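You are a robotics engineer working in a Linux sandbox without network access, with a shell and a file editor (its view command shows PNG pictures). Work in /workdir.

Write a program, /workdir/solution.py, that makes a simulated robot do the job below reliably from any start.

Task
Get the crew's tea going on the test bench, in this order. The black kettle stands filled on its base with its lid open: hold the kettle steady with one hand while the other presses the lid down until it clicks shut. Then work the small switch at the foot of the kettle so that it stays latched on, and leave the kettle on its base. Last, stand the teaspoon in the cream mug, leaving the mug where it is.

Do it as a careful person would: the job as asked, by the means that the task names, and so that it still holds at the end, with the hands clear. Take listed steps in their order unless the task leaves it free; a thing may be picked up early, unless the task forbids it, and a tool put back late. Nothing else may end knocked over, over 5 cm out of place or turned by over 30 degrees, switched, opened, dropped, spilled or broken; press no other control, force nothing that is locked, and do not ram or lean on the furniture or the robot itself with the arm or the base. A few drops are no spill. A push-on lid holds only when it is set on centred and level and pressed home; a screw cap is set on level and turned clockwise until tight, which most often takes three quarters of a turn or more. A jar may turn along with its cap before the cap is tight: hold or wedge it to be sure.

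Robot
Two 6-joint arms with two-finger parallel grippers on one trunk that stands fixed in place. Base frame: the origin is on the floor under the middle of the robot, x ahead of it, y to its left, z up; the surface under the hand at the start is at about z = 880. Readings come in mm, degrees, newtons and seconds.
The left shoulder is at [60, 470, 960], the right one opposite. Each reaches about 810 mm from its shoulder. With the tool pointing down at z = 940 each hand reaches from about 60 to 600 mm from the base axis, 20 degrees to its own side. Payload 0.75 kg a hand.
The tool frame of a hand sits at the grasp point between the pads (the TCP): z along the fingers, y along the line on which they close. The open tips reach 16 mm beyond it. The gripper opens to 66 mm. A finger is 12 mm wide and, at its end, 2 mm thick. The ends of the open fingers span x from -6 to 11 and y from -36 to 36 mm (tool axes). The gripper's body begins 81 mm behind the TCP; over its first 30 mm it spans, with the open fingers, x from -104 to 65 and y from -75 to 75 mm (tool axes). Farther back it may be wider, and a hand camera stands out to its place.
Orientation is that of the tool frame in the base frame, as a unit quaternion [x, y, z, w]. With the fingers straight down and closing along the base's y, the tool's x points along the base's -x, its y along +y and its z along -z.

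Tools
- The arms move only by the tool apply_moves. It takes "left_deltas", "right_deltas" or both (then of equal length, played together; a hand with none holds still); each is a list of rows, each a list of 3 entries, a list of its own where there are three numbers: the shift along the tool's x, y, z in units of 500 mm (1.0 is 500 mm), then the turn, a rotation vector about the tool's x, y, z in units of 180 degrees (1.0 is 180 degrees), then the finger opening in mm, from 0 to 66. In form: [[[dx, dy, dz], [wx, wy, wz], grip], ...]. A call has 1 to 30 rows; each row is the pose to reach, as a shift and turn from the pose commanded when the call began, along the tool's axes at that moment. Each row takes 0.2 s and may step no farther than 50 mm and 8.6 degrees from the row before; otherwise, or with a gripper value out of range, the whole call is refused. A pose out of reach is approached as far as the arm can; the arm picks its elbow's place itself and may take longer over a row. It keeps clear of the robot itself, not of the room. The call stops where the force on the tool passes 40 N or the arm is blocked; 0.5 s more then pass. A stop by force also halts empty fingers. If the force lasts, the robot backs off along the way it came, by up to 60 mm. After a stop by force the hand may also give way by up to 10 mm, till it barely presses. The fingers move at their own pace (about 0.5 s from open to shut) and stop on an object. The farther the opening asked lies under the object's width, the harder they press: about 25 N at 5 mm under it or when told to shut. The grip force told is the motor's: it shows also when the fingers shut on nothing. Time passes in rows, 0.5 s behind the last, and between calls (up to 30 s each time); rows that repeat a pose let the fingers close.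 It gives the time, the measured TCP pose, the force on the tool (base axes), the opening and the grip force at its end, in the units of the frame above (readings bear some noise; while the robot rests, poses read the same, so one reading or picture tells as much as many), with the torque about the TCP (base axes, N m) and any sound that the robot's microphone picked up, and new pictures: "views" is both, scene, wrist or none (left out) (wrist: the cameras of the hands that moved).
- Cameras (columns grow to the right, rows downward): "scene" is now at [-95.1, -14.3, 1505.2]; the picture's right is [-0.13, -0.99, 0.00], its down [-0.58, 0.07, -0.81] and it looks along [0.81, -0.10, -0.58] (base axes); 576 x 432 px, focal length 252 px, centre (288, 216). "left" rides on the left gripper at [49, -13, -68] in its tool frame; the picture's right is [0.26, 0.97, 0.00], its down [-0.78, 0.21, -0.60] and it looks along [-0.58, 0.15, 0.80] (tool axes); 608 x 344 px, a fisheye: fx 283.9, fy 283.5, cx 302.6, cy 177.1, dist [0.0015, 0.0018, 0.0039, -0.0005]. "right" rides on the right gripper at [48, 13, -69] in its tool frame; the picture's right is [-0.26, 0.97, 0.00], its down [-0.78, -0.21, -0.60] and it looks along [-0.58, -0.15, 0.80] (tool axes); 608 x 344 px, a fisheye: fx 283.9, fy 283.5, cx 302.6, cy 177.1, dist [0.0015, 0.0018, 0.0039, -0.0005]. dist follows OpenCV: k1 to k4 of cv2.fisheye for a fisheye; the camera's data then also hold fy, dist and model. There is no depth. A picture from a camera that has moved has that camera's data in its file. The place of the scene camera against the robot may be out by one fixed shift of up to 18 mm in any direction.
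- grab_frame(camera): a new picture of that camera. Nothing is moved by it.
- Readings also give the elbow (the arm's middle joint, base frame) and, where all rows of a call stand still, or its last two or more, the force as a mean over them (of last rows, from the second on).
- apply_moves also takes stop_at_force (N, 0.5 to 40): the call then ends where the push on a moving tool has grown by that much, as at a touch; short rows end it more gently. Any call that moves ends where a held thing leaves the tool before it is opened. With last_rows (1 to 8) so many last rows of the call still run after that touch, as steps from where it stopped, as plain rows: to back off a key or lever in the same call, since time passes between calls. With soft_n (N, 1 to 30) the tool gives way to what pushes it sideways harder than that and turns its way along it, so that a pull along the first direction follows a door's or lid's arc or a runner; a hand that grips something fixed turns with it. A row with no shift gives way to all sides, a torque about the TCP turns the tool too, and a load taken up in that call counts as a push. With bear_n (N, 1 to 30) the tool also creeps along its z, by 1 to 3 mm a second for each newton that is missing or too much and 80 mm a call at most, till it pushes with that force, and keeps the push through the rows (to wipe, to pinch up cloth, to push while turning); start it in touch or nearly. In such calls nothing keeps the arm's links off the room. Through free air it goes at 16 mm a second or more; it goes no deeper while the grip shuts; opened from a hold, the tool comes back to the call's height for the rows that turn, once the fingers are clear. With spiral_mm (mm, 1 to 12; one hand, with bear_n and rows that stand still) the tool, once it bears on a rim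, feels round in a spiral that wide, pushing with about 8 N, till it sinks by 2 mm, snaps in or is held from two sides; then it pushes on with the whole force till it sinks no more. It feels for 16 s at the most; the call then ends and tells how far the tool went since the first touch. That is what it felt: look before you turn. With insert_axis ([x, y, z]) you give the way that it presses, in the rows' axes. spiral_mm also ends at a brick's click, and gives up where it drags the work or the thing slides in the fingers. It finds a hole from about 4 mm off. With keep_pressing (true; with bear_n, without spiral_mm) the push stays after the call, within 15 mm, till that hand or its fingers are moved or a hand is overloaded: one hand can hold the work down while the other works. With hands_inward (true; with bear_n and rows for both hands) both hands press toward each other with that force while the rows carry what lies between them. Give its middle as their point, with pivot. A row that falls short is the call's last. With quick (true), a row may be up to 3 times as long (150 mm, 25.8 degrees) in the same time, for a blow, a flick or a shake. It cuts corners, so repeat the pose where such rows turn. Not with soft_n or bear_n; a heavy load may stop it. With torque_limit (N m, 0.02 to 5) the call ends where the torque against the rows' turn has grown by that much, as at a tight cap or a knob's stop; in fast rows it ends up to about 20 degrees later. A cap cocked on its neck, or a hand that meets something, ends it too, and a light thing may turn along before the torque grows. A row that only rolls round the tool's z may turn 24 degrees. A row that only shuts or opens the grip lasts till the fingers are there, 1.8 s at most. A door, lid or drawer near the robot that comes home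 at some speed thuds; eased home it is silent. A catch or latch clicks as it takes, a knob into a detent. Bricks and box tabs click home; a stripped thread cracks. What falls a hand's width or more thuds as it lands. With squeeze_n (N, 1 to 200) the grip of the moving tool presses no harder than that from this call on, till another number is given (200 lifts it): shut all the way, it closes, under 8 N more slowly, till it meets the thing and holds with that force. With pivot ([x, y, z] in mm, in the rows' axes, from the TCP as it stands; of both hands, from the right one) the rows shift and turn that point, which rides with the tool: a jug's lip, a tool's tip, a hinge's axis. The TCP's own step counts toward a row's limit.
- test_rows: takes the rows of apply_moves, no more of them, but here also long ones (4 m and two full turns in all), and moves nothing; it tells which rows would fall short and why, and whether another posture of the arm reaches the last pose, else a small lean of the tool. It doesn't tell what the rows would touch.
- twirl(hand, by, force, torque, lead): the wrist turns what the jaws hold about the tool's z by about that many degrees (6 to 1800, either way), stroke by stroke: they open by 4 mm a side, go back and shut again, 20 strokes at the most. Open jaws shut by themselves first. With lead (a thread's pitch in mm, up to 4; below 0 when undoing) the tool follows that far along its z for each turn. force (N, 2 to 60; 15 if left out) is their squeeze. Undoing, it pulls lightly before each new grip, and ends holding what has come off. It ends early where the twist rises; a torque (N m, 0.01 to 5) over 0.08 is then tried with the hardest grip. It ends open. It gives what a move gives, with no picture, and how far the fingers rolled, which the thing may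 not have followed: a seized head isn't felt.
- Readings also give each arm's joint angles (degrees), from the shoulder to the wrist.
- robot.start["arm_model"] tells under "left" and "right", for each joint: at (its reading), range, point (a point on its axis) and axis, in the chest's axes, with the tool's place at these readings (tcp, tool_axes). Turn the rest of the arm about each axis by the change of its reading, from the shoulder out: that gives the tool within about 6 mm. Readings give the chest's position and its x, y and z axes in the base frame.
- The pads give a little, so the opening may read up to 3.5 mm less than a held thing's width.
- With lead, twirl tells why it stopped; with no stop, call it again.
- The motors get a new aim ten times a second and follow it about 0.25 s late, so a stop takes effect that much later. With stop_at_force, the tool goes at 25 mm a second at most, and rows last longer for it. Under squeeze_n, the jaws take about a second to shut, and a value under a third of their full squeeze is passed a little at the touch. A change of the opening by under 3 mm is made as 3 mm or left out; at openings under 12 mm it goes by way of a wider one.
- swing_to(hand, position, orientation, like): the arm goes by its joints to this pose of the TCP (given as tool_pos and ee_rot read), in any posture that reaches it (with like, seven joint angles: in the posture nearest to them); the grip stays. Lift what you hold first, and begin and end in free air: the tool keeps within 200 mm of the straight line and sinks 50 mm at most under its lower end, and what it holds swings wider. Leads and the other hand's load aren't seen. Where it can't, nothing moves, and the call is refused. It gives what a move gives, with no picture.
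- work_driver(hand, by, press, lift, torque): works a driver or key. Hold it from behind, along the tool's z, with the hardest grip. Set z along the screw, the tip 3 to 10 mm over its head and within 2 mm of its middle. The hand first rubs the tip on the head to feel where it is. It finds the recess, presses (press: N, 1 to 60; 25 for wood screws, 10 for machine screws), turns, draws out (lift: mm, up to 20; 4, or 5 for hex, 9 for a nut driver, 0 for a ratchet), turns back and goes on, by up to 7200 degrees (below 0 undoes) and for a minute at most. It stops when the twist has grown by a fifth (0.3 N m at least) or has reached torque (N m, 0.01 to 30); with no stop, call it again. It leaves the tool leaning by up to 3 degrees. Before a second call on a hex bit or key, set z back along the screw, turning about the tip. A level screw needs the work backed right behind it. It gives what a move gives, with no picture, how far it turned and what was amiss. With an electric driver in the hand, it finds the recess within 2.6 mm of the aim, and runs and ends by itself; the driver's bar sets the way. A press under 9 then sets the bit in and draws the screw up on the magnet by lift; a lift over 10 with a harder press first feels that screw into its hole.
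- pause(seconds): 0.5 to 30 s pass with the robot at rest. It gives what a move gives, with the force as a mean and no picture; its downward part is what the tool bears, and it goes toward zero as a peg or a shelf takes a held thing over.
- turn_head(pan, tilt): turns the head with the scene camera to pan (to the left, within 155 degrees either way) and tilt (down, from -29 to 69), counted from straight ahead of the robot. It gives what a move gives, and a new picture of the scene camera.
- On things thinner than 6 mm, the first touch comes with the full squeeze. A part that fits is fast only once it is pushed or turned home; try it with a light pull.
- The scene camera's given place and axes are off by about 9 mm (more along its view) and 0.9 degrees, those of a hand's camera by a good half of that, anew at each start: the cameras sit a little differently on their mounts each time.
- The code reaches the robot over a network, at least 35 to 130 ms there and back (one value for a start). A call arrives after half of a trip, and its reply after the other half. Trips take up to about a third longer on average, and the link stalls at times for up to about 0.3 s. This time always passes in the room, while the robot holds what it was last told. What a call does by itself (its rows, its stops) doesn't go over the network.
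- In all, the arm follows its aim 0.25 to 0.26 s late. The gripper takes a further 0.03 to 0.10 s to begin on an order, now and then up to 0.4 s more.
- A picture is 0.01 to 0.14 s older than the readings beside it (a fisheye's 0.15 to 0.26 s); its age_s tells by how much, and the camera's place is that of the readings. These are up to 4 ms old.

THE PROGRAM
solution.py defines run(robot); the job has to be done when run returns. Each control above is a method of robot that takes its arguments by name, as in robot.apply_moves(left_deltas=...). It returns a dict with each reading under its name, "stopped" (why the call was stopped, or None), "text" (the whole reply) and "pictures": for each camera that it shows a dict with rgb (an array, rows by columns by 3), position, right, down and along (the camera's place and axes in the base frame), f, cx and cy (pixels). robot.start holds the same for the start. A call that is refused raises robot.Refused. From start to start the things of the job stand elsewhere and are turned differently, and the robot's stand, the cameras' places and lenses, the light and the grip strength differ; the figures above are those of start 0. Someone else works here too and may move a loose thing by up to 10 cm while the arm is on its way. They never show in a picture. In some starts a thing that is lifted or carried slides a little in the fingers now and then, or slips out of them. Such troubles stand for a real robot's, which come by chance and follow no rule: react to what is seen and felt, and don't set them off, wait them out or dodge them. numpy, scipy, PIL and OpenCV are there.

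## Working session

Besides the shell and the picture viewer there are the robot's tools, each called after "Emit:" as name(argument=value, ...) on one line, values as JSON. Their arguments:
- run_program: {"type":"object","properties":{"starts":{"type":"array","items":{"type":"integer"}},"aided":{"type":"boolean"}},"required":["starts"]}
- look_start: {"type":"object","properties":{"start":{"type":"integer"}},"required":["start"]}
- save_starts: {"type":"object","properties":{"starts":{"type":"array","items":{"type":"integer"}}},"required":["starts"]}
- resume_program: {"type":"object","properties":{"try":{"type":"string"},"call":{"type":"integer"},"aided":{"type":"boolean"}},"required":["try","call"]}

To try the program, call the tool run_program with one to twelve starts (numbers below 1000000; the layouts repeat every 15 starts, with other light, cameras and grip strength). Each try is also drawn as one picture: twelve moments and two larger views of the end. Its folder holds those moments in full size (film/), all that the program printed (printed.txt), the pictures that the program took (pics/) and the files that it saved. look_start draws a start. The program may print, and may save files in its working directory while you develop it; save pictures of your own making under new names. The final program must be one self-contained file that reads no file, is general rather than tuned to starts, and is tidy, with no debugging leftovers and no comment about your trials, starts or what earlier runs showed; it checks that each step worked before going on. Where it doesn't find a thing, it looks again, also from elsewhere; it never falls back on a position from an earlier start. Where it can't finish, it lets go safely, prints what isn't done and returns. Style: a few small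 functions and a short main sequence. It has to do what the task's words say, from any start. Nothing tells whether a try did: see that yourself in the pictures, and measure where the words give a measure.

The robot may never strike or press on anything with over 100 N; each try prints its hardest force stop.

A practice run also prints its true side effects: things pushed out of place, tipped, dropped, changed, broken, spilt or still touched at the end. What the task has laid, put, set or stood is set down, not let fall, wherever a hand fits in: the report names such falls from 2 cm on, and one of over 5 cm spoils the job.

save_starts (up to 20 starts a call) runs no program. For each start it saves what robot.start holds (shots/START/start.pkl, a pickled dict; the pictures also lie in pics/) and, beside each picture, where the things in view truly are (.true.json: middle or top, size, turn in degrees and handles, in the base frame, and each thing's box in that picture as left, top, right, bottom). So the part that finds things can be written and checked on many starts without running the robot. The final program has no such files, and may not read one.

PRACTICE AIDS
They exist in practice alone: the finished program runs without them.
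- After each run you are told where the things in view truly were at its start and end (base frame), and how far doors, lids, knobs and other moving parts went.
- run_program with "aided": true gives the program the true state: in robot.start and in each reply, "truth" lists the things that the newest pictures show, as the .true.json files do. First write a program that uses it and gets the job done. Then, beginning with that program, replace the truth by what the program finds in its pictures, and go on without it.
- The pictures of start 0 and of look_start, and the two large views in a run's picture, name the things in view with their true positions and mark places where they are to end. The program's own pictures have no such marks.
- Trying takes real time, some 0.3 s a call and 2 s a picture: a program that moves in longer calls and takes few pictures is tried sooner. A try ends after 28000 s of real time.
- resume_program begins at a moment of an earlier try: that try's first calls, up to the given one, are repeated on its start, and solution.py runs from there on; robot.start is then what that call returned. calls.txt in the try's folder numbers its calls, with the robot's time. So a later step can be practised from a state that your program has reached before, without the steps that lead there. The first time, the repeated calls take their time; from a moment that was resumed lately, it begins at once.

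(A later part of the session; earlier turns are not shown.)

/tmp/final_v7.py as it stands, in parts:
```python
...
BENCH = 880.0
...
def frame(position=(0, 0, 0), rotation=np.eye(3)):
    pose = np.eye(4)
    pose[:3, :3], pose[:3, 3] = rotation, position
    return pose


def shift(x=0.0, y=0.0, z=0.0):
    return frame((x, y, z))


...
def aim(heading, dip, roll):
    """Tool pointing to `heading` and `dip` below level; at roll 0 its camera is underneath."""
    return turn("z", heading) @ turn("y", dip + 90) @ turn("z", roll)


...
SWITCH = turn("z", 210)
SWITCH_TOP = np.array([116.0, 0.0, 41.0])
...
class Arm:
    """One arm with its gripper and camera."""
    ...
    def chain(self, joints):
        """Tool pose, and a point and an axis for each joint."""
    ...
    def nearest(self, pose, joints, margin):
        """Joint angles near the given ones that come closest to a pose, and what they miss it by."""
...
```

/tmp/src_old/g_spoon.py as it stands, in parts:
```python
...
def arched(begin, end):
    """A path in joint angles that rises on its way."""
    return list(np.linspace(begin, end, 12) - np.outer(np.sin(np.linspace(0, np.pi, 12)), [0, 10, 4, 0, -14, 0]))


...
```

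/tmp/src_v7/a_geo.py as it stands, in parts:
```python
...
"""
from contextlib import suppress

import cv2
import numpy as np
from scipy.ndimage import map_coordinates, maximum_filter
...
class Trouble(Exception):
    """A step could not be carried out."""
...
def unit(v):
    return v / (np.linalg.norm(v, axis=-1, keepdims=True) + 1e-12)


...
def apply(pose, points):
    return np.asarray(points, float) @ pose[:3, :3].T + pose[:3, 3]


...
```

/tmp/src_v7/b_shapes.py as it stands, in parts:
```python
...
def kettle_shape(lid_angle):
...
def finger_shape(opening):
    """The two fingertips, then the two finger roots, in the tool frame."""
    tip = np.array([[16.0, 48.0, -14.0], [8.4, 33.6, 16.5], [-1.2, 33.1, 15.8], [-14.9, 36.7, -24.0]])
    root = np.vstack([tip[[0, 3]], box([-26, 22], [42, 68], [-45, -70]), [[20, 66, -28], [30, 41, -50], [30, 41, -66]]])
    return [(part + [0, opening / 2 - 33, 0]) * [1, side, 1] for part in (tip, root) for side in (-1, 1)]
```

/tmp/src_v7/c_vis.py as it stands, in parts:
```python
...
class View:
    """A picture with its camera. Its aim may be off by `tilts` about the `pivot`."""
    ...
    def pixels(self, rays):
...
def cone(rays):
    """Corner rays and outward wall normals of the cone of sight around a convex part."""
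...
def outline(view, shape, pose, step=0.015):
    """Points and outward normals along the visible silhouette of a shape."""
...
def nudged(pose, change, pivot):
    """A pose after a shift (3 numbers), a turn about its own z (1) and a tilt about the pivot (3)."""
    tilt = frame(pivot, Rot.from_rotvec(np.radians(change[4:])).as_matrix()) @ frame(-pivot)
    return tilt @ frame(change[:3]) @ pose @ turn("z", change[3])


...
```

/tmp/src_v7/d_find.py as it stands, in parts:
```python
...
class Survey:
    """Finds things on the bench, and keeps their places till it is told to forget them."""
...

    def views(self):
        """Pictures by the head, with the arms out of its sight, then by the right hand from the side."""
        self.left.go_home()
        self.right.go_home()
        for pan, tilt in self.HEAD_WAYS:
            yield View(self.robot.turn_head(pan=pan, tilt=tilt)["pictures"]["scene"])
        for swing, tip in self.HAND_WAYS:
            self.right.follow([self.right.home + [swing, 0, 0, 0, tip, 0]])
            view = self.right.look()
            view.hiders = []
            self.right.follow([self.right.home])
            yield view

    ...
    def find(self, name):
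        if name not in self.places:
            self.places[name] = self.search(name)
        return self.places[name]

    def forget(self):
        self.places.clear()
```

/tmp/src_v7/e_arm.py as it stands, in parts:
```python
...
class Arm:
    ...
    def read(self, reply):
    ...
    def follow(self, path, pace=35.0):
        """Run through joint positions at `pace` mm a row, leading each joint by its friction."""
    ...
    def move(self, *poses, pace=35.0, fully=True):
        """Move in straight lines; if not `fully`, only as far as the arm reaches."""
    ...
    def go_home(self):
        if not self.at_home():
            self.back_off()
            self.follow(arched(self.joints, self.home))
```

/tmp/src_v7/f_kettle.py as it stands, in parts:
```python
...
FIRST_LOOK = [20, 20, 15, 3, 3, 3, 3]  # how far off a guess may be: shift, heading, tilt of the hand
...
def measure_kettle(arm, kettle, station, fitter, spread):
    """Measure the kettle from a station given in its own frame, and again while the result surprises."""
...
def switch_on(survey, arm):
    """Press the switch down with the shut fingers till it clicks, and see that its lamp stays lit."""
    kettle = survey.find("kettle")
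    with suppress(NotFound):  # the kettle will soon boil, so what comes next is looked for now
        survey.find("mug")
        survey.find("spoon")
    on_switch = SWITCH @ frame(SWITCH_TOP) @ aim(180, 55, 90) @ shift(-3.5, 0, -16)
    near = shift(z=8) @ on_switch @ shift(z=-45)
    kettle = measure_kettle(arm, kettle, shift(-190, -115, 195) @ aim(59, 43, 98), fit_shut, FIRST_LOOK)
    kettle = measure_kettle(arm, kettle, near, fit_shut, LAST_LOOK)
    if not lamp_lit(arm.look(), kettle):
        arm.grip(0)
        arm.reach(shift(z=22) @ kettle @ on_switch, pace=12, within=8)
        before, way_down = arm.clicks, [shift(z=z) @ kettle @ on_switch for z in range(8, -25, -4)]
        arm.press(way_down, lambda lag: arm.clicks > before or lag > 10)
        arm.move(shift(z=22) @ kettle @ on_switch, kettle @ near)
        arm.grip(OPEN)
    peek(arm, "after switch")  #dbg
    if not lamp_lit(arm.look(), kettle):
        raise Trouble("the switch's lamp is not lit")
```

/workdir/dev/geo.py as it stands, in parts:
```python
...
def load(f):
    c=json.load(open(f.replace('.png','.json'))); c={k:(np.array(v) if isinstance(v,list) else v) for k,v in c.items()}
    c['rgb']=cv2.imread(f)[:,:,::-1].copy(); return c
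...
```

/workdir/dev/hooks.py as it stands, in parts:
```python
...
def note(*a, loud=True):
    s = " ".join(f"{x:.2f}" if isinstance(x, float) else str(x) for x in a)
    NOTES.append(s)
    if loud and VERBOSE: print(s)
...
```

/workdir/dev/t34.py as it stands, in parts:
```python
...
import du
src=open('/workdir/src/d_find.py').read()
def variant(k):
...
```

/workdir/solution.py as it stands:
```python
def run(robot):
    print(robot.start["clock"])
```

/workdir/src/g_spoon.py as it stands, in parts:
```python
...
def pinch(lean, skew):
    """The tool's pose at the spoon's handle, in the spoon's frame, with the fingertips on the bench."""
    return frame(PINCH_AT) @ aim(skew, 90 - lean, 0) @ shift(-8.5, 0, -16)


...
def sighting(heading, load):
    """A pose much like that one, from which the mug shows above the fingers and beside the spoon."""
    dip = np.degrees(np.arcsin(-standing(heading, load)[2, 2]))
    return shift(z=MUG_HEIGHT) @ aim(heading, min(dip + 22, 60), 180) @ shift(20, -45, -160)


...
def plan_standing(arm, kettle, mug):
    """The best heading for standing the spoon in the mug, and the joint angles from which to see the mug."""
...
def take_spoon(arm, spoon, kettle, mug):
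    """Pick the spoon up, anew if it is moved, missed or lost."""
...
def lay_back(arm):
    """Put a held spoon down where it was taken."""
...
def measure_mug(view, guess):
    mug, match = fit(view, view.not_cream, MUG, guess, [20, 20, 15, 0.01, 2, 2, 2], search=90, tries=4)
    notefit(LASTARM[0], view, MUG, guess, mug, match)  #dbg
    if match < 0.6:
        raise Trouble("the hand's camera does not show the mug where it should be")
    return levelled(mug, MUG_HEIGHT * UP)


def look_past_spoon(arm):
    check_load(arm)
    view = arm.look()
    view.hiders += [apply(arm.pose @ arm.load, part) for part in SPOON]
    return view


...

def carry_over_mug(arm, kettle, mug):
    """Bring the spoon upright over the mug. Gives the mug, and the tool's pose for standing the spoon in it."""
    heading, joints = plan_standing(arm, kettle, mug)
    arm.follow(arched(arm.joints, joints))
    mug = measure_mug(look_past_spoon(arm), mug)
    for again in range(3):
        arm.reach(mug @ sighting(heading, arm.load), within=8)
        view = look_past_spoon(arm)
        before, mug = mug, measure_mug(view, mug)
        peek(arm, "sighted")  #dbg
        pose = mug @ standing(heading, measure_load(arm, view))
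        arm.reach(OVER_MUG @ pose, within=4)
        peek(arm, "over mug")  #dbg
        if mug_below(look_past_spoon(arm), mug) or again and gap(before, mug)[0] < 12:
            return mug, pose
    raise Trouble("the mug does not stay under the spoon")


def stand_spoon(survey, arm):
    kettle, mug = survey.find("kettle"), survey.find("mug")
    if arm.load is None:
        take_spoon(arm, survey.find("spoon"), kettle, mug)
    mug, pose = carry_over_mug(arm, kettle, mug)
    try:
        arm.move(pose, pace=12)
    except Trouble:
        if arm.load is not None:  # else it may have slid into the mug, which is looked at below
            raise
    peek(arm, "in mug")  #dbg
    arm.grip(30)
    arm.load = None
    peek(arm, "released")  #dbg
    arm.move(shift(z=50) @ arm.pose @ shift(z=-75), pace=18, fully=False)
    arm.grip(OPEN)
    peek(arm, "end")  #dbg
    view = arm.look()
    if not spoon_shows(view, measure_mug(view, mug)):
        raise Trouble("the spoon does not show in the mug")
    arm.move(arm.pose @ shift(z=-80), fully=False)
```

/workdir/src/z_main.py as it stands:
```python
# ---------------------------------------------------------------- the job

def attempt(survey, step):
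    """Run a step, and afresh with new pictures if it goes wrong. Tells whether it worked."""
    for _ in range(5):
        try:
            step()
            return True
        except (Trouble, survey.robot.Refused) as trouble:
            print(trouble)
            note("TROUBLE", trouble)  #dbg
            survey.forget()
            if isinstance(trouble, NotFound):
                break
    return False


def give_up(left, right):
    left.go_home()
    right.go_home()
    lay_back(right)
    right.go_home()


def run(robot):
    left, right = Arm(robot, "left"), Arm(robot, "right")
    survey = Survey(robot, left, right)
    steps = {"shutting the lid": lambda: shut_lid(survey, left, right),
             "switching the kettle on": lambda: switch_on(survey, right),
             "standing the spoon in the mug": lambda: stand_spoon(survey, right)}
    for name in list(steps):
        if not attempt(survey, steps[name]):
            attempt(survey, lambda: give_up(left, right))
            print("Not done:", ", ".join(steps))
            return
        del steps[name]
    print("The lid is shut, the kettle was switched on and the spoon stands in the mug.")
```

Emit:
resume_program(try="037_start149", call=97, aided=true)

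```text
start 149: the program ran to its end; ended at 168 s after 0 calls; force stops 0; side effects: spoon is still touched; picture: runs/041_start149/film.png
truly, at the start (base frame, mm): kettle middle [370.0, 69.0, 994.0], turned -90.0 degrees; kettle lid middle [371.0, 47.0, 1152.0], turned to 81.7 degrees (shut 0.0, open 82.0); kettle switch middle [273.0, 45.0, 918.0], turned to 0.0 degrees (shut 0.0, open 14.0); teaspoon middle [386.0, -124.0, 887.0], turned 92.0 degrees; mug middle [365.0, -278.0, 927.0], turned 69.0 degrees; heat gun trigger middle [528.0, 444.0, 907.0], slid to -0.0 (shut 0.0, open 4.0); heat gun middle [549.0, 414.0, 908.0], turned -90.0 degrees; lid middle [610.0, -630.0, 1023.0], turned -90.0 degrees; chain link middle [564.0, -431.0, 890.0], turned to 0.0 degrees (shut -50.0, open 50.0); chain link middle [567.0, -415.0, 890.0], turned to -0.0 degrees (shut -50.0, open 50.0); chain offcut middle [572.0, -392.0, 890.0], turned -101.0 degrees; chain link middle [576.0, -369.0, 890.0], turned to -0.0 degrees (shut -50.0, open 50.0); piston middle [510.0, 700.0, 902.0], turned -90.0 degrees; brake fluid bottle middle [610.0, -630.0, 954.0], turned -90.0 degrees; tool battery pack middle [580.0, 290.0, 911.0], turned -86.0 degrees; fairing fastener middle [540.0, -264.0, 886.0], turned -62.0 degrees
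truly, at the end (base frame, mm): kettle middle [372.0, 69.0, 994.0], turned -91.0 degrees; kettle lid middle [373.0, 97.0, 1095.0], turned to -0.0 degrees (shut 0.0, open 82.0); kettle switch middle [275.0, 48.0, 909.0], turned to 14.0 degrees (shut 0.0, open 14.0); teaspoon middle [379.0, -135.0, 1023.0], turned 77.0 degrees; mug middle [365.0, -278.0, 927.0], turned 69.0 degrees; ride height shim middle [495.0, -40.0, 883.0], turned -90.0 degrees; fairing fastener middle [540.0, -264.0, 886.0], turned -62.0 degrees; used brake pad middle [571.0, -80.0, 883.0], turned -102.0 degrees; fairing fastener middle [600.0, -252.0, 886.0], turned -76.0 degrees; kettle base middle [370.0, 100.0, 891.0], turned -90.0 degrees; data logger middle [560.0, 70.0, 919.0], turned -82.0 degrees; chain link middle [576.0, -369.0, 890.0], turned to -0.0 degrees (shut -50.0, open 50.0); brake pad middle [651.0, -70.0, 884.0], turned -85.0 degrees; fairing fastener middle [660.0, -240.0, 886.0], turned -90.0 degrees; heat gun trigger middle [528.0, 444.0, 907.0], slid to -0.0 (shut 0.0, open 4.0); chain offcut middle [572.0, -392.0, 890.0], turned -101.0 degrees
truly, parts that move: kettle lid turns from 0 (shut) to 82 (open) degrees: 81.7 at the start, -0 to 82 on the way, -0 at the end; kettle switch turns from 0 (shut) to 14 (open) degrees: 0 at the start, 0 to 14 on the way, 14 at the end; heat gun trigger slides from 0 (shut) to 4 (open) mm: -0 at the start, -0 to -0 on the way, -0 at the end; chain link turns from -50 (shut) to 50 (open) degrees: 0 at the start, 0 to 0 on the way, 0 at the end; chain link turns from -50 (shut) to 50 (open) degrees: -0 at the start, -0 to -0 on the way, -0 at the end; chain link turns from -50 (shut) to 50 (open) degrees: -0 at the start, -0 to -0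 on the way, -0 at the end; chain link turns from -50 (shut) to 50 (open) degrees: -0 at the start, -0 to -0 on the way, -0 at the end
167.6
```

```bash
cd /workdir; cp /tmp/final_v7.py solution.py; cd dev; sed -n 1,40p t12.py; ls ../shots | head -30 | tr '\n' ' '; cat > t61.py <<'EOF'
import sys, glob, pickle, json
sys.path.insert(0,'/workdir')
from solution import *
np.set_printoptions(precision=0, suppress=True, linewidth=200)
class R: pass
r=R(); r.start=pickle.load(open('/workdir/shots/0/start.pkl','rb'))
left,right=Arm(r,'left'),Arm(r,'right')
if __name__=='__main__':
    print(left.limits.T, left.home)
    for h in (180,165,150):
        on=SWITCH@frame(SWITCH_TOP)@aim(h,55,90)@shift(-3.5,0,-16)
        for kx,ky in ((370,50),(370,150),(520,50),(470,100),(520,150)):
            k=shift(kx,ky,BENCH)
            q,miss=left.nearest(k@on,left.home+[-60,20,0,0,0,0],2)
            print(h,kx,ky,q,round(miss,1),left.chain(q)[1][[2,4]].round().tolist())
EOF
python3 t61.py
```

```text
from du import *
def fits(run):
    L=pickle.load(open(f'/workdir/runs/{run}/log.pkl','rb'))
    out={}
    for e in L:
        if 'fit' in e:
            v=View(e['lens'],e['camera'],e['tool'][:3,3],[apply(e['tool'],p) for p in finger_shape(e['width'])]); out[e['fit']]=(v,e)
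    return out
if __name__=='__main__':
    ims=[]
    for run,k in (('012_start3',7),('011_start12',4)):
        F=fits(run); print(F.keys()); v,e=F[k]
        ims.append(show(v,kettle_shape(82),e['pose'],sc=3)[:450,200:1400])
    mont(ims,1)
0 1 10 11 12 13 14 15 16 17 18 19 2 20 21 22 23 24 25 26 27 28 29 3 30 31 32 33 34 35 [[-175. -104.    2. -175. -105. -175.]
 [ 175.   70.  178.  175.  126.  175.]] [  0. -19.  91.  -0. 109.   0.]
180 370 50 [ 79.  45.  51. -33.  96.  19.] 0.0 [[108.0, 220.0, 1130.0], [164.0, -73.0, 1098.0]]
180 370 150 [ 77.  24.  88. -34.  81.  26.] 0.1 [[100.0, 298.0, 1210.0], [164.0, 27.0, 1098.0]]
180 520 50 [ 65.  68.   4. -36. 106.  -6.] 9.8 [[187.0, 198.0, 1017.0], [308.0, -61.0, 1110.0]]
180 470 100 [ 68.  40.  60. -35.  86.  12.] 0.0 [[151.0, 250.0, 1152.0], [264.0, -23.0, 1098.0]]
180 520 150 [ 60.  35.  70. -36.  78.   8.] 0.0 [[170.0, 279.0, 1173.0], [314.0, 27.0, 1098.0]]
165 370 50 [ 80.  37.  65. -35.  83.  11.] 0.0 [[100.0, 245.0, 1163.0], [151.0, -44.0, 1098.0]]
165 370 150 [ 78.  19.  97. -37.  71.  17.] 0.0 [[93.0, 322.0, 1226.0], [151.0, 56.0, 1098.0]]
165 520 50 [ 65.  50.  43. -35.  82.  -7.] 0.1 [[174.0, 228.0, 1109.0], [301.0, -43.0, 1098.0]]
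165 470 100 [ 68.  33.  73. -37.  73.   3.] 0.1 [[141.0, 273.0, 1180.0], [251.0, 7.0, 1098.0]]
165 520 150 [ 60.  28.  81. -37.  66.  -1.] 0.0 [[158.0, 301.0, 1196.0], [301.0, 56.0, 1098.0]]
150 370 50 [ 80.  30.  77. -37.  70.   2.] 0.1 [[96.0, 270.0, 1189.0], [146.0, -12.0, 1098.0]]
150 370 150 [ 77.  13. 105. -40.  60.   7.] 0.0 [[88.0, 347.0, 1239.0], [146.0, 88.0, 1098.0]]
150 520 50 [ 64.  41.  59. -34.  67. -16.] 0.0 [[166.0, 254.0, 1149.0], [296.0, -12.0, 1098.0]]
150 470 100 [ 67.  27.  83. -37.  60.  -7.] 0.0 [[134.0, 297.0, 1201.0], [246.0, 38.0, 1098.0]]
150 520 150 [ 58.  23.  90. -37.  54. -13.] 0.0 [[150.0, 324.0, 1213.0], [296.0, 88.0, 1098.0]]
```

```bash
cd /workdir/dev; cat > t62.py <<'EOF'
from t61 import *
np.set_printoptions(precision=1)
def synth(arm,tool):
    p=dict(r.start['pictures'][arm.side]); T=tool@np.linalg.inv(arm.pose)
    p['position']=apply(T,p['position'])
    for k in('right','down','along'): p[k]=T[:3,:3]@np.array(p[k])
    return View(p,arm.camera,tool[:3,3],[apply(tool,f) for f in finger_shape(66)])
shape=kettle_shape(0); K=shift(420,100,BENCH)
def info(arm,station,spread):
    v=synth(arm,K@station); pts,nr=outline(v,shape,K)
    u,w=v.pixels(pts-v.eye); ok=np.isfinite(u)&(u>4)&(u<604)&(w>4)&(w<340)
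    pts,nr=pts[ok],nr[ok]; own=apply(np.linalg.inv(K),pts); sw=apply(SWITCH,SWITCH_TOP)
    J=[];S=[]
    for i in range(7):
        c=np.zeros(7); c[i]=spread[i]*1e-2; P=nudged(K,c,v.pivot)
        J.append((np.sum(unit(apply(P,own)-v.eye)*nr,1)-np.sum(unit(pts-v.eye)*nr,1))*v.f*100/4); S.append((apply(P,sw)-apply(K,sw))*100)
    J=np.array(J).T; S=np.array(S).T
    C=S@np.linalg.inv(J.T@J+np.eye(7))@S.T
    return ok.sum(), np.sqrt(np.diag(C)), v
def pic(v):
    im=np.full((344,608,3),200,'uint8')
    for part,col in [(apply(K,p),(60,60,60)) for p in shape]+[(h,(0,120,200)) for h in v.hiders]:
        c,_=cone(part-v.eye); c=np.vstack([np.linspace(a,b,20) for a,b in zip(c,np.roll(c,-1,0))]); u,w=v.pixels(c); k=np.isfinite(u)
        if k.sum()>2: cv2.fillPoly(im,[np.c_[u,w][k].astype('int32')],col)
    return im
if __name__=='__main__':
    ims=[]
    on=lambda h,ro=90,d=55: SWITCH@frame(SWITCH_TOP)@aim(h,d,ro)@shift(-3.5,0,-16)
    n,s,v=info(right,shift(z=8)@on(180)@shift(z=-45),LAST_LOOK); print('right near',n,s); ims.append(pic(v))
    for h in (180,165,160,150,135):
        n,s,v=info(left,shift(z=8)@on(h)@shift(z=-45),LAST_LOOK); print('left near',h,n,s)
        if h in(160,135): ims.append(pic(v))
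    n,s,v=info(right,shift(-190,-115,195)@aim(59,43,98),FIRST_LOOK); print('right first',n,s); ims.append(pic(v))
    res=[]
    rng=np.random.default_rng(0)
    for i in range(500):
        p=np.array([rng.uniform(-230,-150),rng.uniform(-80,100),rng.uniform(150,230)]).round(-1); a=np.round([rng.uniform(-20,50),rng.uniform(35,65),rng.uniform(50,130)])
        st=frame(p)@aim(*a)
        qs=[left.nearest(shift(kx,ky,BENCH)@st,left.home+[60,20,0,-30,-20,0],8) for kx,ky in((370,150),(530,30))]
        if max(m for _,m in qs)>1 or qs[1][0][2]<40: continue
        n,s,v=info(left,st,FIRST_LOOK); res.append((n,p,a,s,v,qs[1][0]))
    res.sort(key=lambda x:-x[0])
    for x in res[:12]: print(*x[:4],x[5].round())
    ims+=[pic(x[4]) for x in res[:2]]
    cv2.imwrite('/tmp/m.png',cv2.resize(np.vstack([np.hstack(ims[:3]),np.hstack(ims[3:6])]),None,fx=.6,fy=.6))
EOF
python3 t62.py
```

```text
right near 107 [1.4 0.6 2.4]
left near 180 170 [1.  0.7 1.6]
left near 165 95 [2.1 0.9 2.7]
left near 160 86 [2.2 1.1 2.9]
left near 150 100 [1.7 1.2 2.5]
left near 135 145 [1.2 1.2 2.1]
right first 207 [1.3 1.2 2. ]
260 [-150.   -0.  180.] [ 19.  56. 101.] [0.7 0.9 1.4] [ 66.  37.  41. -34.  97. -22.]
245 [-150.   60.  190.] [10. 61. 57.] [0.9 1.2 1.5] [ 60.  20.  66. -27.  84.  14.]
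244 [-170.   20.  170.] [ 19.  35. 107.] [1.  1.2 1.6] [ 73.  29.  67. -55.  88. -11.]
242 [-160.   -0.  170.] [17. 45. 75.] [1.  1.3 1.4] [ 70.  33.  55. -45.  89.  11.]
242 [-190.   70.  180.] [13. 61. 55.] [1.2 1.4 1.6] [ 65.  15.  75. -28.  84.  24.]
238 [-190.   20.  190.] [18. 52. 83.] [1.1 1.2 1.6] [ 70.  26.  59. -38.  93.   3.]
237 [-170.   10.  210.] [ 2. 62. 71.] [0.9 1.  1.2] [ 65.  26.  51. -26.  90.  -7.]
237 [-220.   60.  170.] [20. 54. 66.] [1.3 1.5 1.8] [ 72.  17.  77. -36.  88.  27.]
237 [-180.  -30.  190.] [ 6. 42. 57.] [1.3 1.1 1.6] [ 74.  31.  55. -47.  85.  23.]
237 [-190.    0.  210.] [12. 54. 51.] [1.1 1.3 1.8] [ 70.  29.  49. -36.  95.  26.]
237 [-160.   -0.  190.] [-1. 48. 61.] [1.1 1.  1.3] [ 68.  23.  66. -39.  76.  11.]
236 [-150.  -30.  210.] [ 7. 37. 72.] [1.3 1.  1.4] [ 72.  34.  49. -52.  85.   6.]
```

View /tmp/m.png

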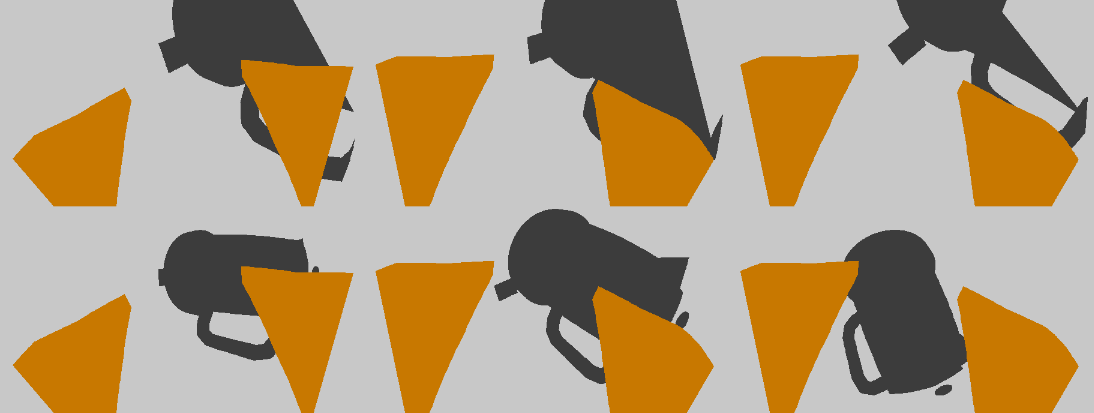

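```bash
cd /workdir/dev; cat > t63.py <<'EOF'
from t62 import *
def clear(tool,opening):
    P=np.vstack([*finger_shape(opening), box([-104,-50,-20,0,20],[-75,75],[-81,-111]), box([65],[-40,20],[-60,-81,-111])]); B=apply(tool,box([65],[75],[-81,-111]))
    def c(P): return (np.hypot(P[:,0],P[:,1])-np.interp(P[:,2],[0,25,26,212,240],[90,90,78,58,40])).min()
    P=apply(tool,P); return round(c(P[P[:,2]>60])),round(c(B)),round(P[16:,2].min())
ims=[]
for h,d in ((180,55),(140,55),(140,50),(135,50),(130,48)):
    on=SWITCH@frame(SWITCH_TOP)@aim(h,d,90)@shift(-3.5,0,-16); near=shift(z=8)@on@shift(z=-45)
    n,s,v=info(left,near,LAST_LOOK); ims.append(pic(v))
    print(h,d,n,s,'clear press',clear(shift(z=-12)@on,0),'near',clear(near,66),[left.nearest(shift(kx,ky,BENCH)@near,left.home+[60,20,0,-30,-20,0],3)[0].round() for kx,ky in((370,150),(520,50))])
for p,a in (((-170,0,180),(15,52,100)),((-180,10,180),(10,52,100)),((-175,10,175),(12,52,95)),((-190,20,180),(8,50,100))):
    st=frame(p)@aim(*a); n,s,v=info(left,st,FIRST_LOOK); ims.append(pic(v))
    print(p,a,n,s,clear(st,66),[left.nearest(shift(kx,ky,BENCH)@st,left.home+[60,20,0,-30,-20,0],3)[0].round() for kx,ky in((370,150),(520,50))])
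cv2.imwrite('/tmp/m.png',cv2.resize(np.vstack([np.hstack(ims[i:i+3]) for i in (0,3,6)]),None,fx=.55,fy=.55))
on=SWITCH@frame(SWITCH_TOP)@aim(135,50,90)@shift(-3.5,0,-16)
def body(arm,q,extra=()):
    pose,h,_=arm.chain(q); return np.vstack([apply(pose,np.vstack([FINGERS,HAND,*extra])),np.linspace(h[2],h[4],8)])
for s in range(15):
    T={t['name']:t for t in json.load(open(glob.glob(f'/workdir/shots/{s}/pics/*scene.true.json')[0]))} if 0 else None
    run=sorted(glob.glob('/workdir/runs/03[23]_start*'))
    run=[x for x in run if int(x.split('start')[1])%15==s][0]
    N=open(run+'/notes.txt').read().split('\n')
    g=lambda k:np.array([l for l in N if l.startswith('survey '+k)][-1].split('[')[1].split(']')[0].split(),float)
    k,m=shift(*g('kettle')[:2],BENCH),shift(*g('mug')[:2],BENCH)
    plans=[l for l in N if l.startswith('standing')][-1]; head=int(plans.split('(')[1].split(',')[1].strip(' )'))
    load=np.linalg.inv(pinch(10,0))
    qr=right.nearest(m@sighting(head,load),right.home+[30,30,0,52,-50,130],8)[0]
    ql=left.nearest(k@on,left.home+[60,20,0,-30,-20,0],3)[0]
    A,B=body(right,qr,[apply(load,SPOON_TIP)]),body(left,ql)
    print(s,head,round(np.linalg.norm(A[:,None]-B,axis=2).min()),apply(m@sighting(head,load)@load,[0,0,0]).round(),m[:2,3])
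EOF
python3 t63.py
```

```text
180 55 170 [1.  0.7 1.6] clear press (44, 62, 46) near (45, 91, 84) [array([ 80.,  23.,  81., -33.,  90.,  24.]), array([ 67.,  65.,   5., -36., 110.,  -5.])]
140 55 129 [1.3 1.2 2.2] clear press (33, 20, 46) near (40, 51, 84) [array([ 80.,   4., 108., -38.,  61.,  -3.]), array([ 65.,  31.,  67., -32.,  64., -25.])]
140 50 130 [1.5 1.3 2.1] clear press (37, 30, 41) near (46, 65, 75) [array([ 83.,   4., 110., -45.,  61.,   4.]), array([ 67.,  29.,  73., -39.,  60., -19.])]
135 50 160 [1.3 1.2 1.9] clear press (36, 25, 41) near (45, 59, 75) [array([ 82.,   2., 113., -45.,  56.,   0.]), array([ 66.,  27.,  77., -38.,  55., -23.])]
130 48 182 [1.3 1.2 1.8] clear press (36, 24, 40) near (46, 58, 71) [array([ 82.,  -0., 118., -49.,  52.,  -0.]), array([ 65.,  24.,  83., -40.,  48., -24.])]
(-170, 0, 180) (15, 52, 100) 236 [0.9 1.1 1.6] (74, 135, 164) [array([ 87.,  -1.,  99., -37.,  90.,   4.]), array([ 69.,  26.,  62., -38.,  88., -16.])]
(-180, 10, 180) (10, 52, 100) 212 [1.  1.2 1.8] (84, 143, 164) [array([ 88.,  -5., 104., -38.,  88.,   2.]), array([ 70.,  20.,  70., -38.,  83., -18.])]
(-175, 10, 175) (12, 52, 95) 237 [1.  1.2 1.8] (79, 147, 158) [array([ 87.,  -4., 103., -37.,  88.,   8.]), array([ 69.,  22.,  69., -38.,  84., -11.])]
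(-190, 20, 180) (8, 50, 100) 215 [1.  1.3 1.8] (95, 158, 162) [array([ 91.,  -7., 107., -39.,  88.,   3.]), array([ 71.,  16.,  77., -40.,  80., -16.])]
0 75 309 [ 287. -367. 1069.] [ 356.4 -280.1]
1 75 157 [ 389. -210. 1069.] [ 458.6 -123.4]
2 75 277 [ 426. -340. 1069.] [ 495.4 -253.1]
3 75 295 [ 519. -410. 1069.] [ 589. -323.]
4 75 177 [ 363. -203. 1069.] [ 432.4 -116.7]
5 75 243 [ 367. -279. 1069.] [ 436.3 -192.4]
6 75 212 [ 349. -243. 1069.] [ 419.1 -156. ]
7 90 356 [ 360. -376. 1069.] [ 404.6 -274.3]
8 75 226 [ 448. -312. 1069.] [ 518.2 -225.4]
9 75 251 [ 315. -266. 1069.] [ 385.2 -179.2]
10 75 283 [ 315. -353. 1069.] [ 384.6 -266.9]
11 75 240 [ 418. -303. 1069.] [ 487.8 -216.3]
12 75 227 [ 454. -264. 1069.] [ 523.7 -177.7]
13 75 207 [ 406. -226. 1069.] [ 476.1 -139.2]
14 75 309 [ 299. -373. 1069.] [ 368.9 -286. ]
```

View /tmp/m.png

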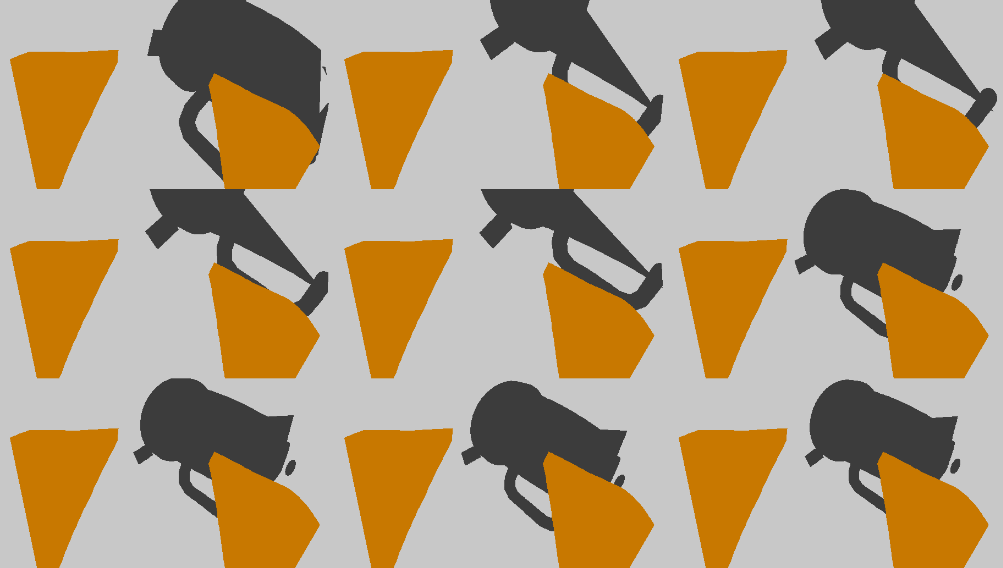

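```bash
cd /workdir; python3 - <<'EOF'
p='src/f_kettle.py'
s=open(p).read()
old=s[s.index('    kettle = survey.find("kettle")\n    with suppress'):s.index('    kettle = measure_kettle(arm, kettle, near, fit_shut')]
new='''    on_switch = SWITCH @ frame(SWITCH_TOP) @ aim(140, 52, 90) @ shift(-3.5, 0, -16)
    near = shift(z=8) @ on_switch @ shift(z=-45)
    kettle = measure_kettle(arm, survey.find("kettle"), shift(-175, 0, 180) @ aim(17, 52, 100), fit_shut, FIRST_LOOK)
'''
s=s.replace(old,new)
s=s.replace('''        raise Trouble("the switch's lamp is not lit")
''','''        raise Trouble("the switch's lamp is not lit")
    arm.go_home()
''')
open(p,'w').write(s)

p='src/a_geo.py'
s=open(p).read()
s=s.replace('"""\nfrom contextlib import suppress\n\nimport cv2','"""\nimport cv2')
open(p,'w').write(s)

p='src/g_spoon.py'
s=open(p).read()
old=s[s.index('def carry_over_mug('):s.index('    for again in range(3):')]
new='''def fetch_spoon(survey, arm):
    """Hold the spoon upright beside the mug. Gives the mug as this hand finds it, and the hand's heading."""
    kettle, mug = survey.find("kettle"), survey.find("mug")
    if arm.load is None:
        take_spoon(arm, survey.find("spoon"), kettle, mug)
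    heading, joints = plan_standing(arm, kettle, mug)
    arm.follow(arched(arm.joints, joints))
    return measure_mug(look_past_spoon(arm), mug), heading


def carry_over_mug(arm, mug, heading):
    """Bring the spoon over the mug. Gives the mug, and the tool's pose for standing the spoon in it."""
'''
s=s.replace(old,new)
old=s[s.index('def stand_spoon('):s.index('    try:\n        arm.move(pose, pace=12)')]
new='''def stand_spoon(survey, arm):
    """Lower the spoon into the mug, let go, and see that it stands there."""
    mug, pose = carry_over_mug(arm, *fetch_spoon(survey, arm))
'''
s=s.replace(old,new)
open(p,'w').write(s)

open('src/z_main.py','w').write('''
# ---------------------------------------------------------------- the job

STEPS = ["shutting the lid", "switching the kettle on", "standing the spoon in the mug"]


def attempt(step, survey, *arms):
    """Run a step, and afresh with new pictures if it goes wrong. Tells whether it worked."""
    for _ in range(5):
        try:
            step(survey, *arms)
            return True
        except (Trouble, survey.robot.Refused) as trouble:
            print(trouble)
            note("TROUBLE", trouble)  #dbg
            survey.forget()
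            if isinstance(trouble, NotFound):
                break
    return False


def give_up(survey):
    survey.clear_view()
    lay_back(survey.right)
    survey.clear_view()


def do_steps(survey, left, right):
    """Gives the steps that are left undone."""
    if not attempt(shut_lid, survey, left, right):
        return STEPS
    attempt(fetch_spoon, survey, right)  # picked up early, so that the job ends before the kettle boils
    if not attempt(switch_on, survey, left):
        return STEPS[1:]
    if not attempt(stand_spoon, survey, right):
        return STEPS[2:]
    return []


def run(robot):
    left, right = Arm(robot, "left"), Arm(robot, "right")
    survey = Survey(robot, left, right)
    undone = do_steps(survey, left, right)
    if undone:
        attempt(give_up, survey)
        print("Not done:", ", ".join(undone))
    else:
        print("The lid is shut, the kettle was switched on and the spoon stands in the mug.")
''')

p='src/d_find.py'
s=open(p).read()
s=s.replace('''    def views(self):
        """Pictures by the head, with the arms out of its sight, then by the right hand from the side."""
        self.left.go_home()
        self.right.go_home()
''','''    def clear_view(self):
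        self.left.go_home()
        self.right.go_home()

    def views(self):
        """Pictures by the head, with the arms out of its sight, then by the right hand from the side."""
        self.clear_view()
''')
open(p,'w').write(s)
EOF
tail -5 src/g_spoon.py | cat -A | tail -3; dev/build.sh peek; sed -n '/^def switch_on/,/^PINCH/p' solution.py
```

```text
    arm.move(arm.pose @ shift(z=-80), fully=False)$
$
$
1087 solution.py
def switch_on(survey, arm):
    """Press the switch down with the shut fingers till it clicks, and see that its lamp stays lit."""
    on_switch = SWITCH @ frame(SWITCH_TOP) @ aim(140, 52, 90) @ shift(-3.5, 0, -16)
    near = shift(z=8) @ on_switch @ shift(z=-45)
    kettle = measure_kettle(arm, survey.find("kettle"), shift(-175, 0, 180) @ aim(17, 52, 100), fit_shut, FIRST_LOOK)
    kettle = measure_kettle(arm, kettle, near, fit_shut, LAST_LOOK)
    if not lamp_lit(arm.look(), kettle):
        arm.grip(0)
        arm.reach(shift(z=22) @ kettle @ on_switch, pace=12, within=8)
        before, way_down = arm.clicks, [shift(z=z) @ kettle @ on_switch for z in range(8, -25, -4)]
        arm.press(way_down, lambda lag: arm.clicks > before or lag > 10)
        arm.move(shift(z=22) @ kettle @ on_switch, kettle @ near)
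        arm.grip(OPEN)
    peek(arm, "after switch")  #dbg
    if not lamp_lit(arm.look(), kettle):
        raise Trouble("the switch's lamp is not lit")
    arm.go_home()


# ---------------------------------------------------------------- the spoon

PINCH_AT = np.array([-32.0, 0.0, 0.0])  # where the fingertips meet the bench, in the spoon's frame
```

Emit:
run_program(starts=[149,18,16,21], aided=true)

```text
start 149: the program ran to its end; ended at 158 s after 94 calls; force stops 0; side effects: none; picture: runs/042_start149/film.png
truly, at the start (base frame, mm): kettle middle [370.0, 69.0, 994.0], turned -90.0 degrees; kettle lid middle [371.0, 47.0, 1152.0], turned to 81.7 degrees (shut 0.0, open 82.0); kettle switch middle [273.0, 45.0, 918.0], turned to 0.0 degrees (shut 0.0, open 14.0); teaspoon middle [386.0, -124.0, 887.0], turned 92.0 degrees; mug middle [365.0, -278.0, 927.0], turned 69.0 degrees; heat gun trigger middle [528.0, 444.0, 907.0], slid to -0.0 (shut 0.0, open 4.0); heat gun middle [549.0, 414.0, 908.0], turned -90.0 degrees; lid middle [610.0, -630.0, 1023.0], turned -90.0 degrees; chain link middle [564.0, -431.0, 890.0], turned to 0.0 degrees (shut -50.0, open 50.0); chain link middle [567.0, -415.0, 890.0], turned to -0.0 degrees (shut -50.0, open 50.0); chain offcut middle [572.0, -392.0, 890.0], turned -101.0 degrees; chain link middle [576.0, -369.0, 890.0], turned to -0.0 degrees (shut -50.0, open 50.0); piston middle [510.0, 700.0, 902.0], turned -90.0 degrees; brake fluid bottle middle [610.0, -630.0, 954.0], turned -90.0 degrees; tool battery pack middle [580.0, 290.0, 911.0], turned -86.0 degrees; fairing fastener middle [540.0, -264.0, 886.0], turned -62.0 degrees
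truly, at the end (base frame, mm): kettle middle [372.0, 67.0, 994.0], turned -91.0 degrees; kettle lid middle [373.0, 95.0, 1095.0], turned to -0.0 degrees (shut 0.0, open 82.0); kettle switch middle [277.0, 45.0, 909.0], turned to 14.0 degrees (shut 0.0, open 14.0); teaspoon middle [367.0, -275.0, 951.0], turned -119.0 degrees; mug middle [364.0, -278.0, 927.0], turned 69.0 degrees; chain link middle [564.0, -431.0, 890.0], turned to 0.0 degrees (shut -50.0, open 50.0); chain link middle [567.0, -415.0, 890.0], turned to -0.0 degrees (shut -50.0, open 50.0); heat gun trigger middle [528.0, 444.0, 907.0], slid to -0.0 (shut 0.0, open 4.0); chain offcut middle [572.0, -392.0, 890.0], turned -101.0 degrees; heat gun middle [549.0, 414.0, 908.0], turned -90.0 degrees; chain link middle [576.0, -369.0, 890.0], turned to -0.0 degrees (shut -50.0, open 50.0); fairing fastener middle [540.0, -264.0, 886.0], turned -62.0 degrees; lid middle [610.0, -630.0, 1023.0], turned -90.0 degrees; chain link middle [635.0, -369.0, 890.0], turned to 0.0 degrees (shut -50.0, open 50.0); chain offcut middle [639.0, -392.0, 890.0], turned -81.0 degrees; brake fluid bottle middle [610.0, -630.0, 954.0], turned -90.0 degrees
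truly, parts that move: kettle lid turns from 0 (shut) to 82 (open) degrees: 81.7 at the start, -0 to 82 on the way, -0 at the end; kettle switch turns from 0 (shut) to 14 (open) degrees: 0 at the start, 0 to 14 on the way, 14 at the end; heat gun trigger slides from 0 (shut) to 4 (open) mm: -0 at the start, -0 to -0 on the way, -0 at the end; chain link turns from -50 (shut) to 50 (open) degrees: 0 at the start, 0 to 0 on the way, 0 at the end; chain link turns from -50 (shut) to 50 (open) degrees: -0 at the start, -0 to -0 on the way, -0 at the end; chain link turns from -50 (shut) to 50 (open) degrees: -0 at the start, -0 to -0 on the way, -0 at the end; chain link turns from -50 (shut) to 50 (open) degrees: 0 at the start, 0 to 0 on the way, 0 at the end; chain link turns from -50 (shut) to 50 (open) degrees: -0 at the start, -0 to -0 on the way, -0 at the end
The lid is shut, the kettle was switched on and the spoon stands in the mug.

start 18: the program ran to its end; ended at 153 s after 92 calls; force stops 0; side effects: none; picture: runs/042_start18/film.png
truly, at the start (base frame, mm): kettle middle [520.0, 19.0, 994.0], turned -90.0 degrees; kettle lid middle [521.0, -3.0, 1152.0], turned to 81.7 degrees (shut 0.0, open 82.0); kettle switch middle [423.0, -5.0, 918.0], turned to 0.0 degrees (shut 0.0, open 14.0); teaspoon middle [386.0, -207.0, 887.0], turned -64.0 degrees; mug middle [547.0, -329.0, 927.0], turned -82.0 degrees
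truly, at the end (base frame, mm): kettle middle [522.0, 19.0, 994.0], turned -90.0 degrees; kettle lid middle [523.0, 47.0, 1095.0], turned to -0.0 degrees (shut 0.0, open 82.0); kettle switch middle [427.0, -5.0, 909.0], turned to 14.0 degrees (shut 0.0, open 14.0); teaspoon middle [552.0, -291.0, 950.0], turned -104.0 degrees; mug middle [547.0, -329.0, 927.0], turned -82.0 degrees; chain link middle [714.0, -481.0, 890.0], turned to 0.0 degrees (shut -50.0, open 50.0); chain link middle [717.0, -465.0, 890.0], turned to -0.0 degrees (shut -50.0, open 50.0); chain offcut middle [722.0, -442.0, 890.0], turned -101.0 degrees; chain link middle [726.0, -419.0, 890.0], turned to -0.0 degrees (shut -50.0, open 50.0); fairing fastener middle [690.0, -314.0, 886.0], turned -62.0 degrees; chain offcut middle [789.0, -442.0, 890.0], turned -81.0 degrees; lid middle [760.0, -680.0, 1023.0], turned -90.0 degrees; chain link middle [795.0, -481.0, 890.0], turned to -0.0 degrees (shut -50.0, open 50.0); fairing fastener middle [750.0, -302.0, 886.0], turned -76.0 degrees; sample cup middle [790.0, -580.0, 903.0], turned -90.0 degrees; brake fluid bottle middle [760.0, -680.0, 954.0], turned -90.0 degrees
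truly, parts that move: kettle lid turns from 0 (shut) to 82 (open) degrees: 81.7 at the start, -0 to 82 on the way, -0 at the end; kettle switch turns from 0 (shut) to 14 (open) degrees: 0 at the start, 0 to 14 on the way, 14 at the end; chain link turns from -50 (shut) to 50 (open) degrees: -0 at the start, -0 to -0 on the way, 0 at the end; gauge power switch turns from 0 (shut) to 90 (open) degrees: 0 at the start, 0 to 0 on the way, 0 at the end; chain link turns from -50 (shut) to 50 (open) degrees: -0 at the start, -0 to -0 on the way, -0 at the end; chain link turns from -50 (shut) to 50 (open) degrees: -0 at the start, -0 to -0 on the way, -0 at the end; chain link turns from -50 (shut) to 50 (open) degrees: 0 at the start, 0 to 0 on the way, 0 at the end; chain link turns from -50 (shut) to 50 (open) degrees: 0 at the start, 0 to 0 on the way, 0 at the end
The lid is shut, the kettle was switched on and the spoon stands in the mug.

start 16: the program ran to its end; ended at 162 s after 95 calls; force stops 0; side effects: none; picture: runs/042_start16/film.png
truly, at the start (base frame, mm): kettle middle [420.0, 69.0, 994.0], turned -90.0 degrees; kettle lid middle [421.0, 47.0, 1152.0], turned to 81.7 degrees (shut 0.0, open 82.0); kettle switch middle [323.0, 45.0, 918.0], turned to 0.0 degrees (shut 0.0, open 14.0); teaspoon middle [293.0, -183.0, 887.0], turned 59.0 degrees; mug middle [441.0, -138.0, 927.0], turned -68.0 degrees; heat gun middle [599.0, 414.0, 908.0], turned -90.0 degrees; chain link middle [614.0, -431.0, 890.0], turned to 0.0 degrees (shut -50.0, open 50.0); lid middle [660.0, -630.0, 1023.0], turned -90.0 degrees; chain link middle [617.0, -415.0, 890.0], turned to -0.0 degrees (shut -50.0, open 50.0); chain offcut middle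 [622.0, -392.0, 890.0], turned -101.0 degrees; piston middle [560.0, 700.0, 902.0], turned -90.0 degrees; chain link middle [626.0, -369.0, 890.0], turned to -0.0 degrees (shut -50.0, open 50.0); brake fluid bottle middle [660.0, -630.0, 954.0], turned -90.0 degrees; fairing fastener middle [590.0, -264.0, 886.0], turned -62.0 degrees
truly, at the end (base frame, mm): kettle middle [420.0, 69.0, 994.0], turned -92.0 degrees; kettle lid middle [421.0, 97.0, 1095.0], turned to -0.0 degrees (shut 0.0, open 82.0); kettle switch middle [324.0, 49.0, 909.0], turned to 14.0 degrees (shut 0.0, open 14.0); teaspoon middle [432.0, -97.0, 952.0], turned -98.0 degrees; mug middle [441.0, -138.0, 927.0], turned -68.0 degrees; fairing fastener middle [590.0, -264.0, 886.0], turned -62.0 degrees; chain link middle [626.0, -369.0, 890.0], turned to -0.0 degrees (shut -50.0, open 50.0); fairing fastener middle [650.0, -252.0, 886.0], turned -76.0 degrees; chain offcut middle [622.0, -392.0, 890.0], turned -101.0 degrees; ride height shim middle [545.0, -40.0, 883.0], turned -90.0 degrees; used brake pad middle [621.0, -80.0, 883.0], turned -102.0 degrees; chain link middle [685.0, -369.0, 890.0], turned to 0.0 degrees (shut -50.0, open 50.0); heat gun middle [599.0, 414.0, 908.0], turned -90.0 degrees; fairing fastener middle [710.0, -240.0, 886.0], turned -90.0 degrees; chain offcut middle [689.0, -392.0, 890.0], turned -81.0 degrees; kettle base middle [420.0, 100.0, 891.0], turned -90.0 degrees
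truly, parts that move: kettle lid turns from 0 (shut) to 82 (open) degrees: 81.7 at the start, -0 to 82 on the way, -0 at the end; kettle switch turns from 0 (shut) to 14 (open) degrees: 0 at the start, 0 to 14 on the way, 14 at the end; chain link turns from -50 (shut) to 50 (open) degrees: 0 at the start, 0 to 0 on the way, 0 at the end; chain link turns from -50 (shut) to 50 (open) degrees: -0 at the start, -0 to -0 on the way, -0 at the end; chain link turns from -50 (shut) to 50 (open) degrees: -0 at the start, -0 to -0 on the way, -0 at the end; chain link turns from -50 (shut) to 50 (open) degrees: -0 at the start, -0 to -0 on the way, 0 at the end; heat gun trigger slides from 0 (shut) to 4 (open) mm: -0 at the start, -0 to -0 on the way, -0 at the end; chain link turns from -50 (shut) to 50 (open) degrees: 0 at the start, 0 to 0 on the way, 0 at the end
The lid is shut, the kettle was switched on and the spoon stands in the mug.

start 21: the program ran to its end; ended at 154 s after 92 calls; force stops 0; side effects: none; picture: runs/042_start21/film.png
truly, at the start (base frame, mm): kettle middle [420.0, 119.0, 994.0], turned -90.0 degrees; kettle lid middle [421.0, 97.0, 1152.0], turned to 81.7 degrees (shut 0.0, open 82.0); kettle switch middle [323.0, 95.0, 918.0], turned to 0.0 degrees (shut 0.0, open 14.0); teaspoon middle [273.0, -15.0, 887.0], turned 89.0 degrees; mug middle [413.0, -130.0, 927.0], turned 90.0 degrees; heat gun middle [599.0, 464.0, 908.0], turned -90.0 degrees; lid middle [660.0, -580.0, 1023.0], turned -90.0 degrees; chain link middle [614.0, -381.0, 890.0], turned to 0.0 degrees (shut -50.0, open 50.0); workshop rag middle [550.0, -690.0, 883.0], its own corners [[470.0, -629.0, 881.0], [470.0, -635.0, 883.0], [473.0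, -635.0, 884.0], [477.0, -630.0, 886.0]], 27% lying open; chain link middle [617.0, -365.0, 890.0], turned to -0.0 degrees (shut -50.0, open 50.0); brake fluid bottle middle [660.0, -580.0, 954.0], turned -90.0 degrees; tool battery pack middle [630.0, 340.0, 911.0], turned -86.0 degrees; kettle base middle [420.0, 150.0, 891.0], turned -90.0 degrees; chain offcut middle [622.0, -342.0, 890.0], turned -101.0 degrees; chain link middle [626.0, -319.0, 890.0], turned to -0.0 degrees (shut -50.0, open 50.0)
truly, at the end (base frame, mm): kettle middle [421.0, 120.0, 994.0], turned -90.0 degrees; kettle lid middle [421.0, 148.0, 1095.0], turned to -0.0 degrees (shut 0.0, open 82.0); kettle switch middle [325.0, 97.0, 909.0], turned to 14.0 degrees (shut 0.0, open 14.0); teaspoon middle [404.0, -124.0, 953.0], turned -67.0 degrees; mug middle [413.0, -130.0, 927.0], turned 90.0 degrees; fairing fastener middle [590.0, -214.0, 886.0], turned -62.0 degrees; chain link middle [626.0, -319.0, 890.0], turned to -0.0 degrees (shut -50.0, open 50.0); chain offcut middle [622.0, -342.0, 890.0], turned -101.0 degrees; chain link middle [617.0, -365.0, 890.0], turned to -0.0 degrees (shut -50.0, open 50.0); chain link middle [614.0, -381.0, 890.0], turned to 0.0 degrees (shut -50.0, open 50.0); fairing fastener middle [650.0, -202.0, 886.0], turned -76.0 degrees; fairing fastener middle [710.0, -190.0, 886.0], turned -90.0 degrees; used brake pad middle [621.0, -30.0, 883.0], turned -102.0 degrees; ride height shim middle [545.0, 10.0, 883.0], turned -90.0 degrees; sample cup middle [690.0, -480.0, 903.0], turned -90.0 degrees; heat gun trigger middle [578.0, 494.0, 907.0], slid to -0.0 (shut 0.0, open 4.0)
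truly, parts that move: kettle lid turns from 0 (shut) to 82 (open) degrees: 81.7 at the start, -0 to 82 on the way, -0 at the end; kettle switch turns from 0 (shut) to 14 (open) degrees: 0 at the start, 0 to 14 on the way, 14 at the end; chain link turns from -50 (shut) to 50 (open) degrees: 0 at the start, 0 to 0 on the way, 0 at the end; chain link turns from -50 (shut) to 50 (open) degrees: -0 at the start, -0 to -0 on the way, -0 at the end; chain link turns from -50 (shut) to 50 (open) degrees: -0 at the start, -0 to -0 on the way, -0 at the end; chain link turns from -50 (shut) to 50 (open) degrees: -0 at the start, -0 to -0 on the way, -0 at the end; heat gun trigger slides from 0 (shut) to 4 (open) mm: -0 at the start, -0 to -0 on the way, -0 at the end; chain link turns from -50 (shut) to 50 (open) degrees: 0 at the start, 0 to 0 on the way, 0 at the end
The lid is shut, the kettle was switched on and the spoon stands in the mug.
```

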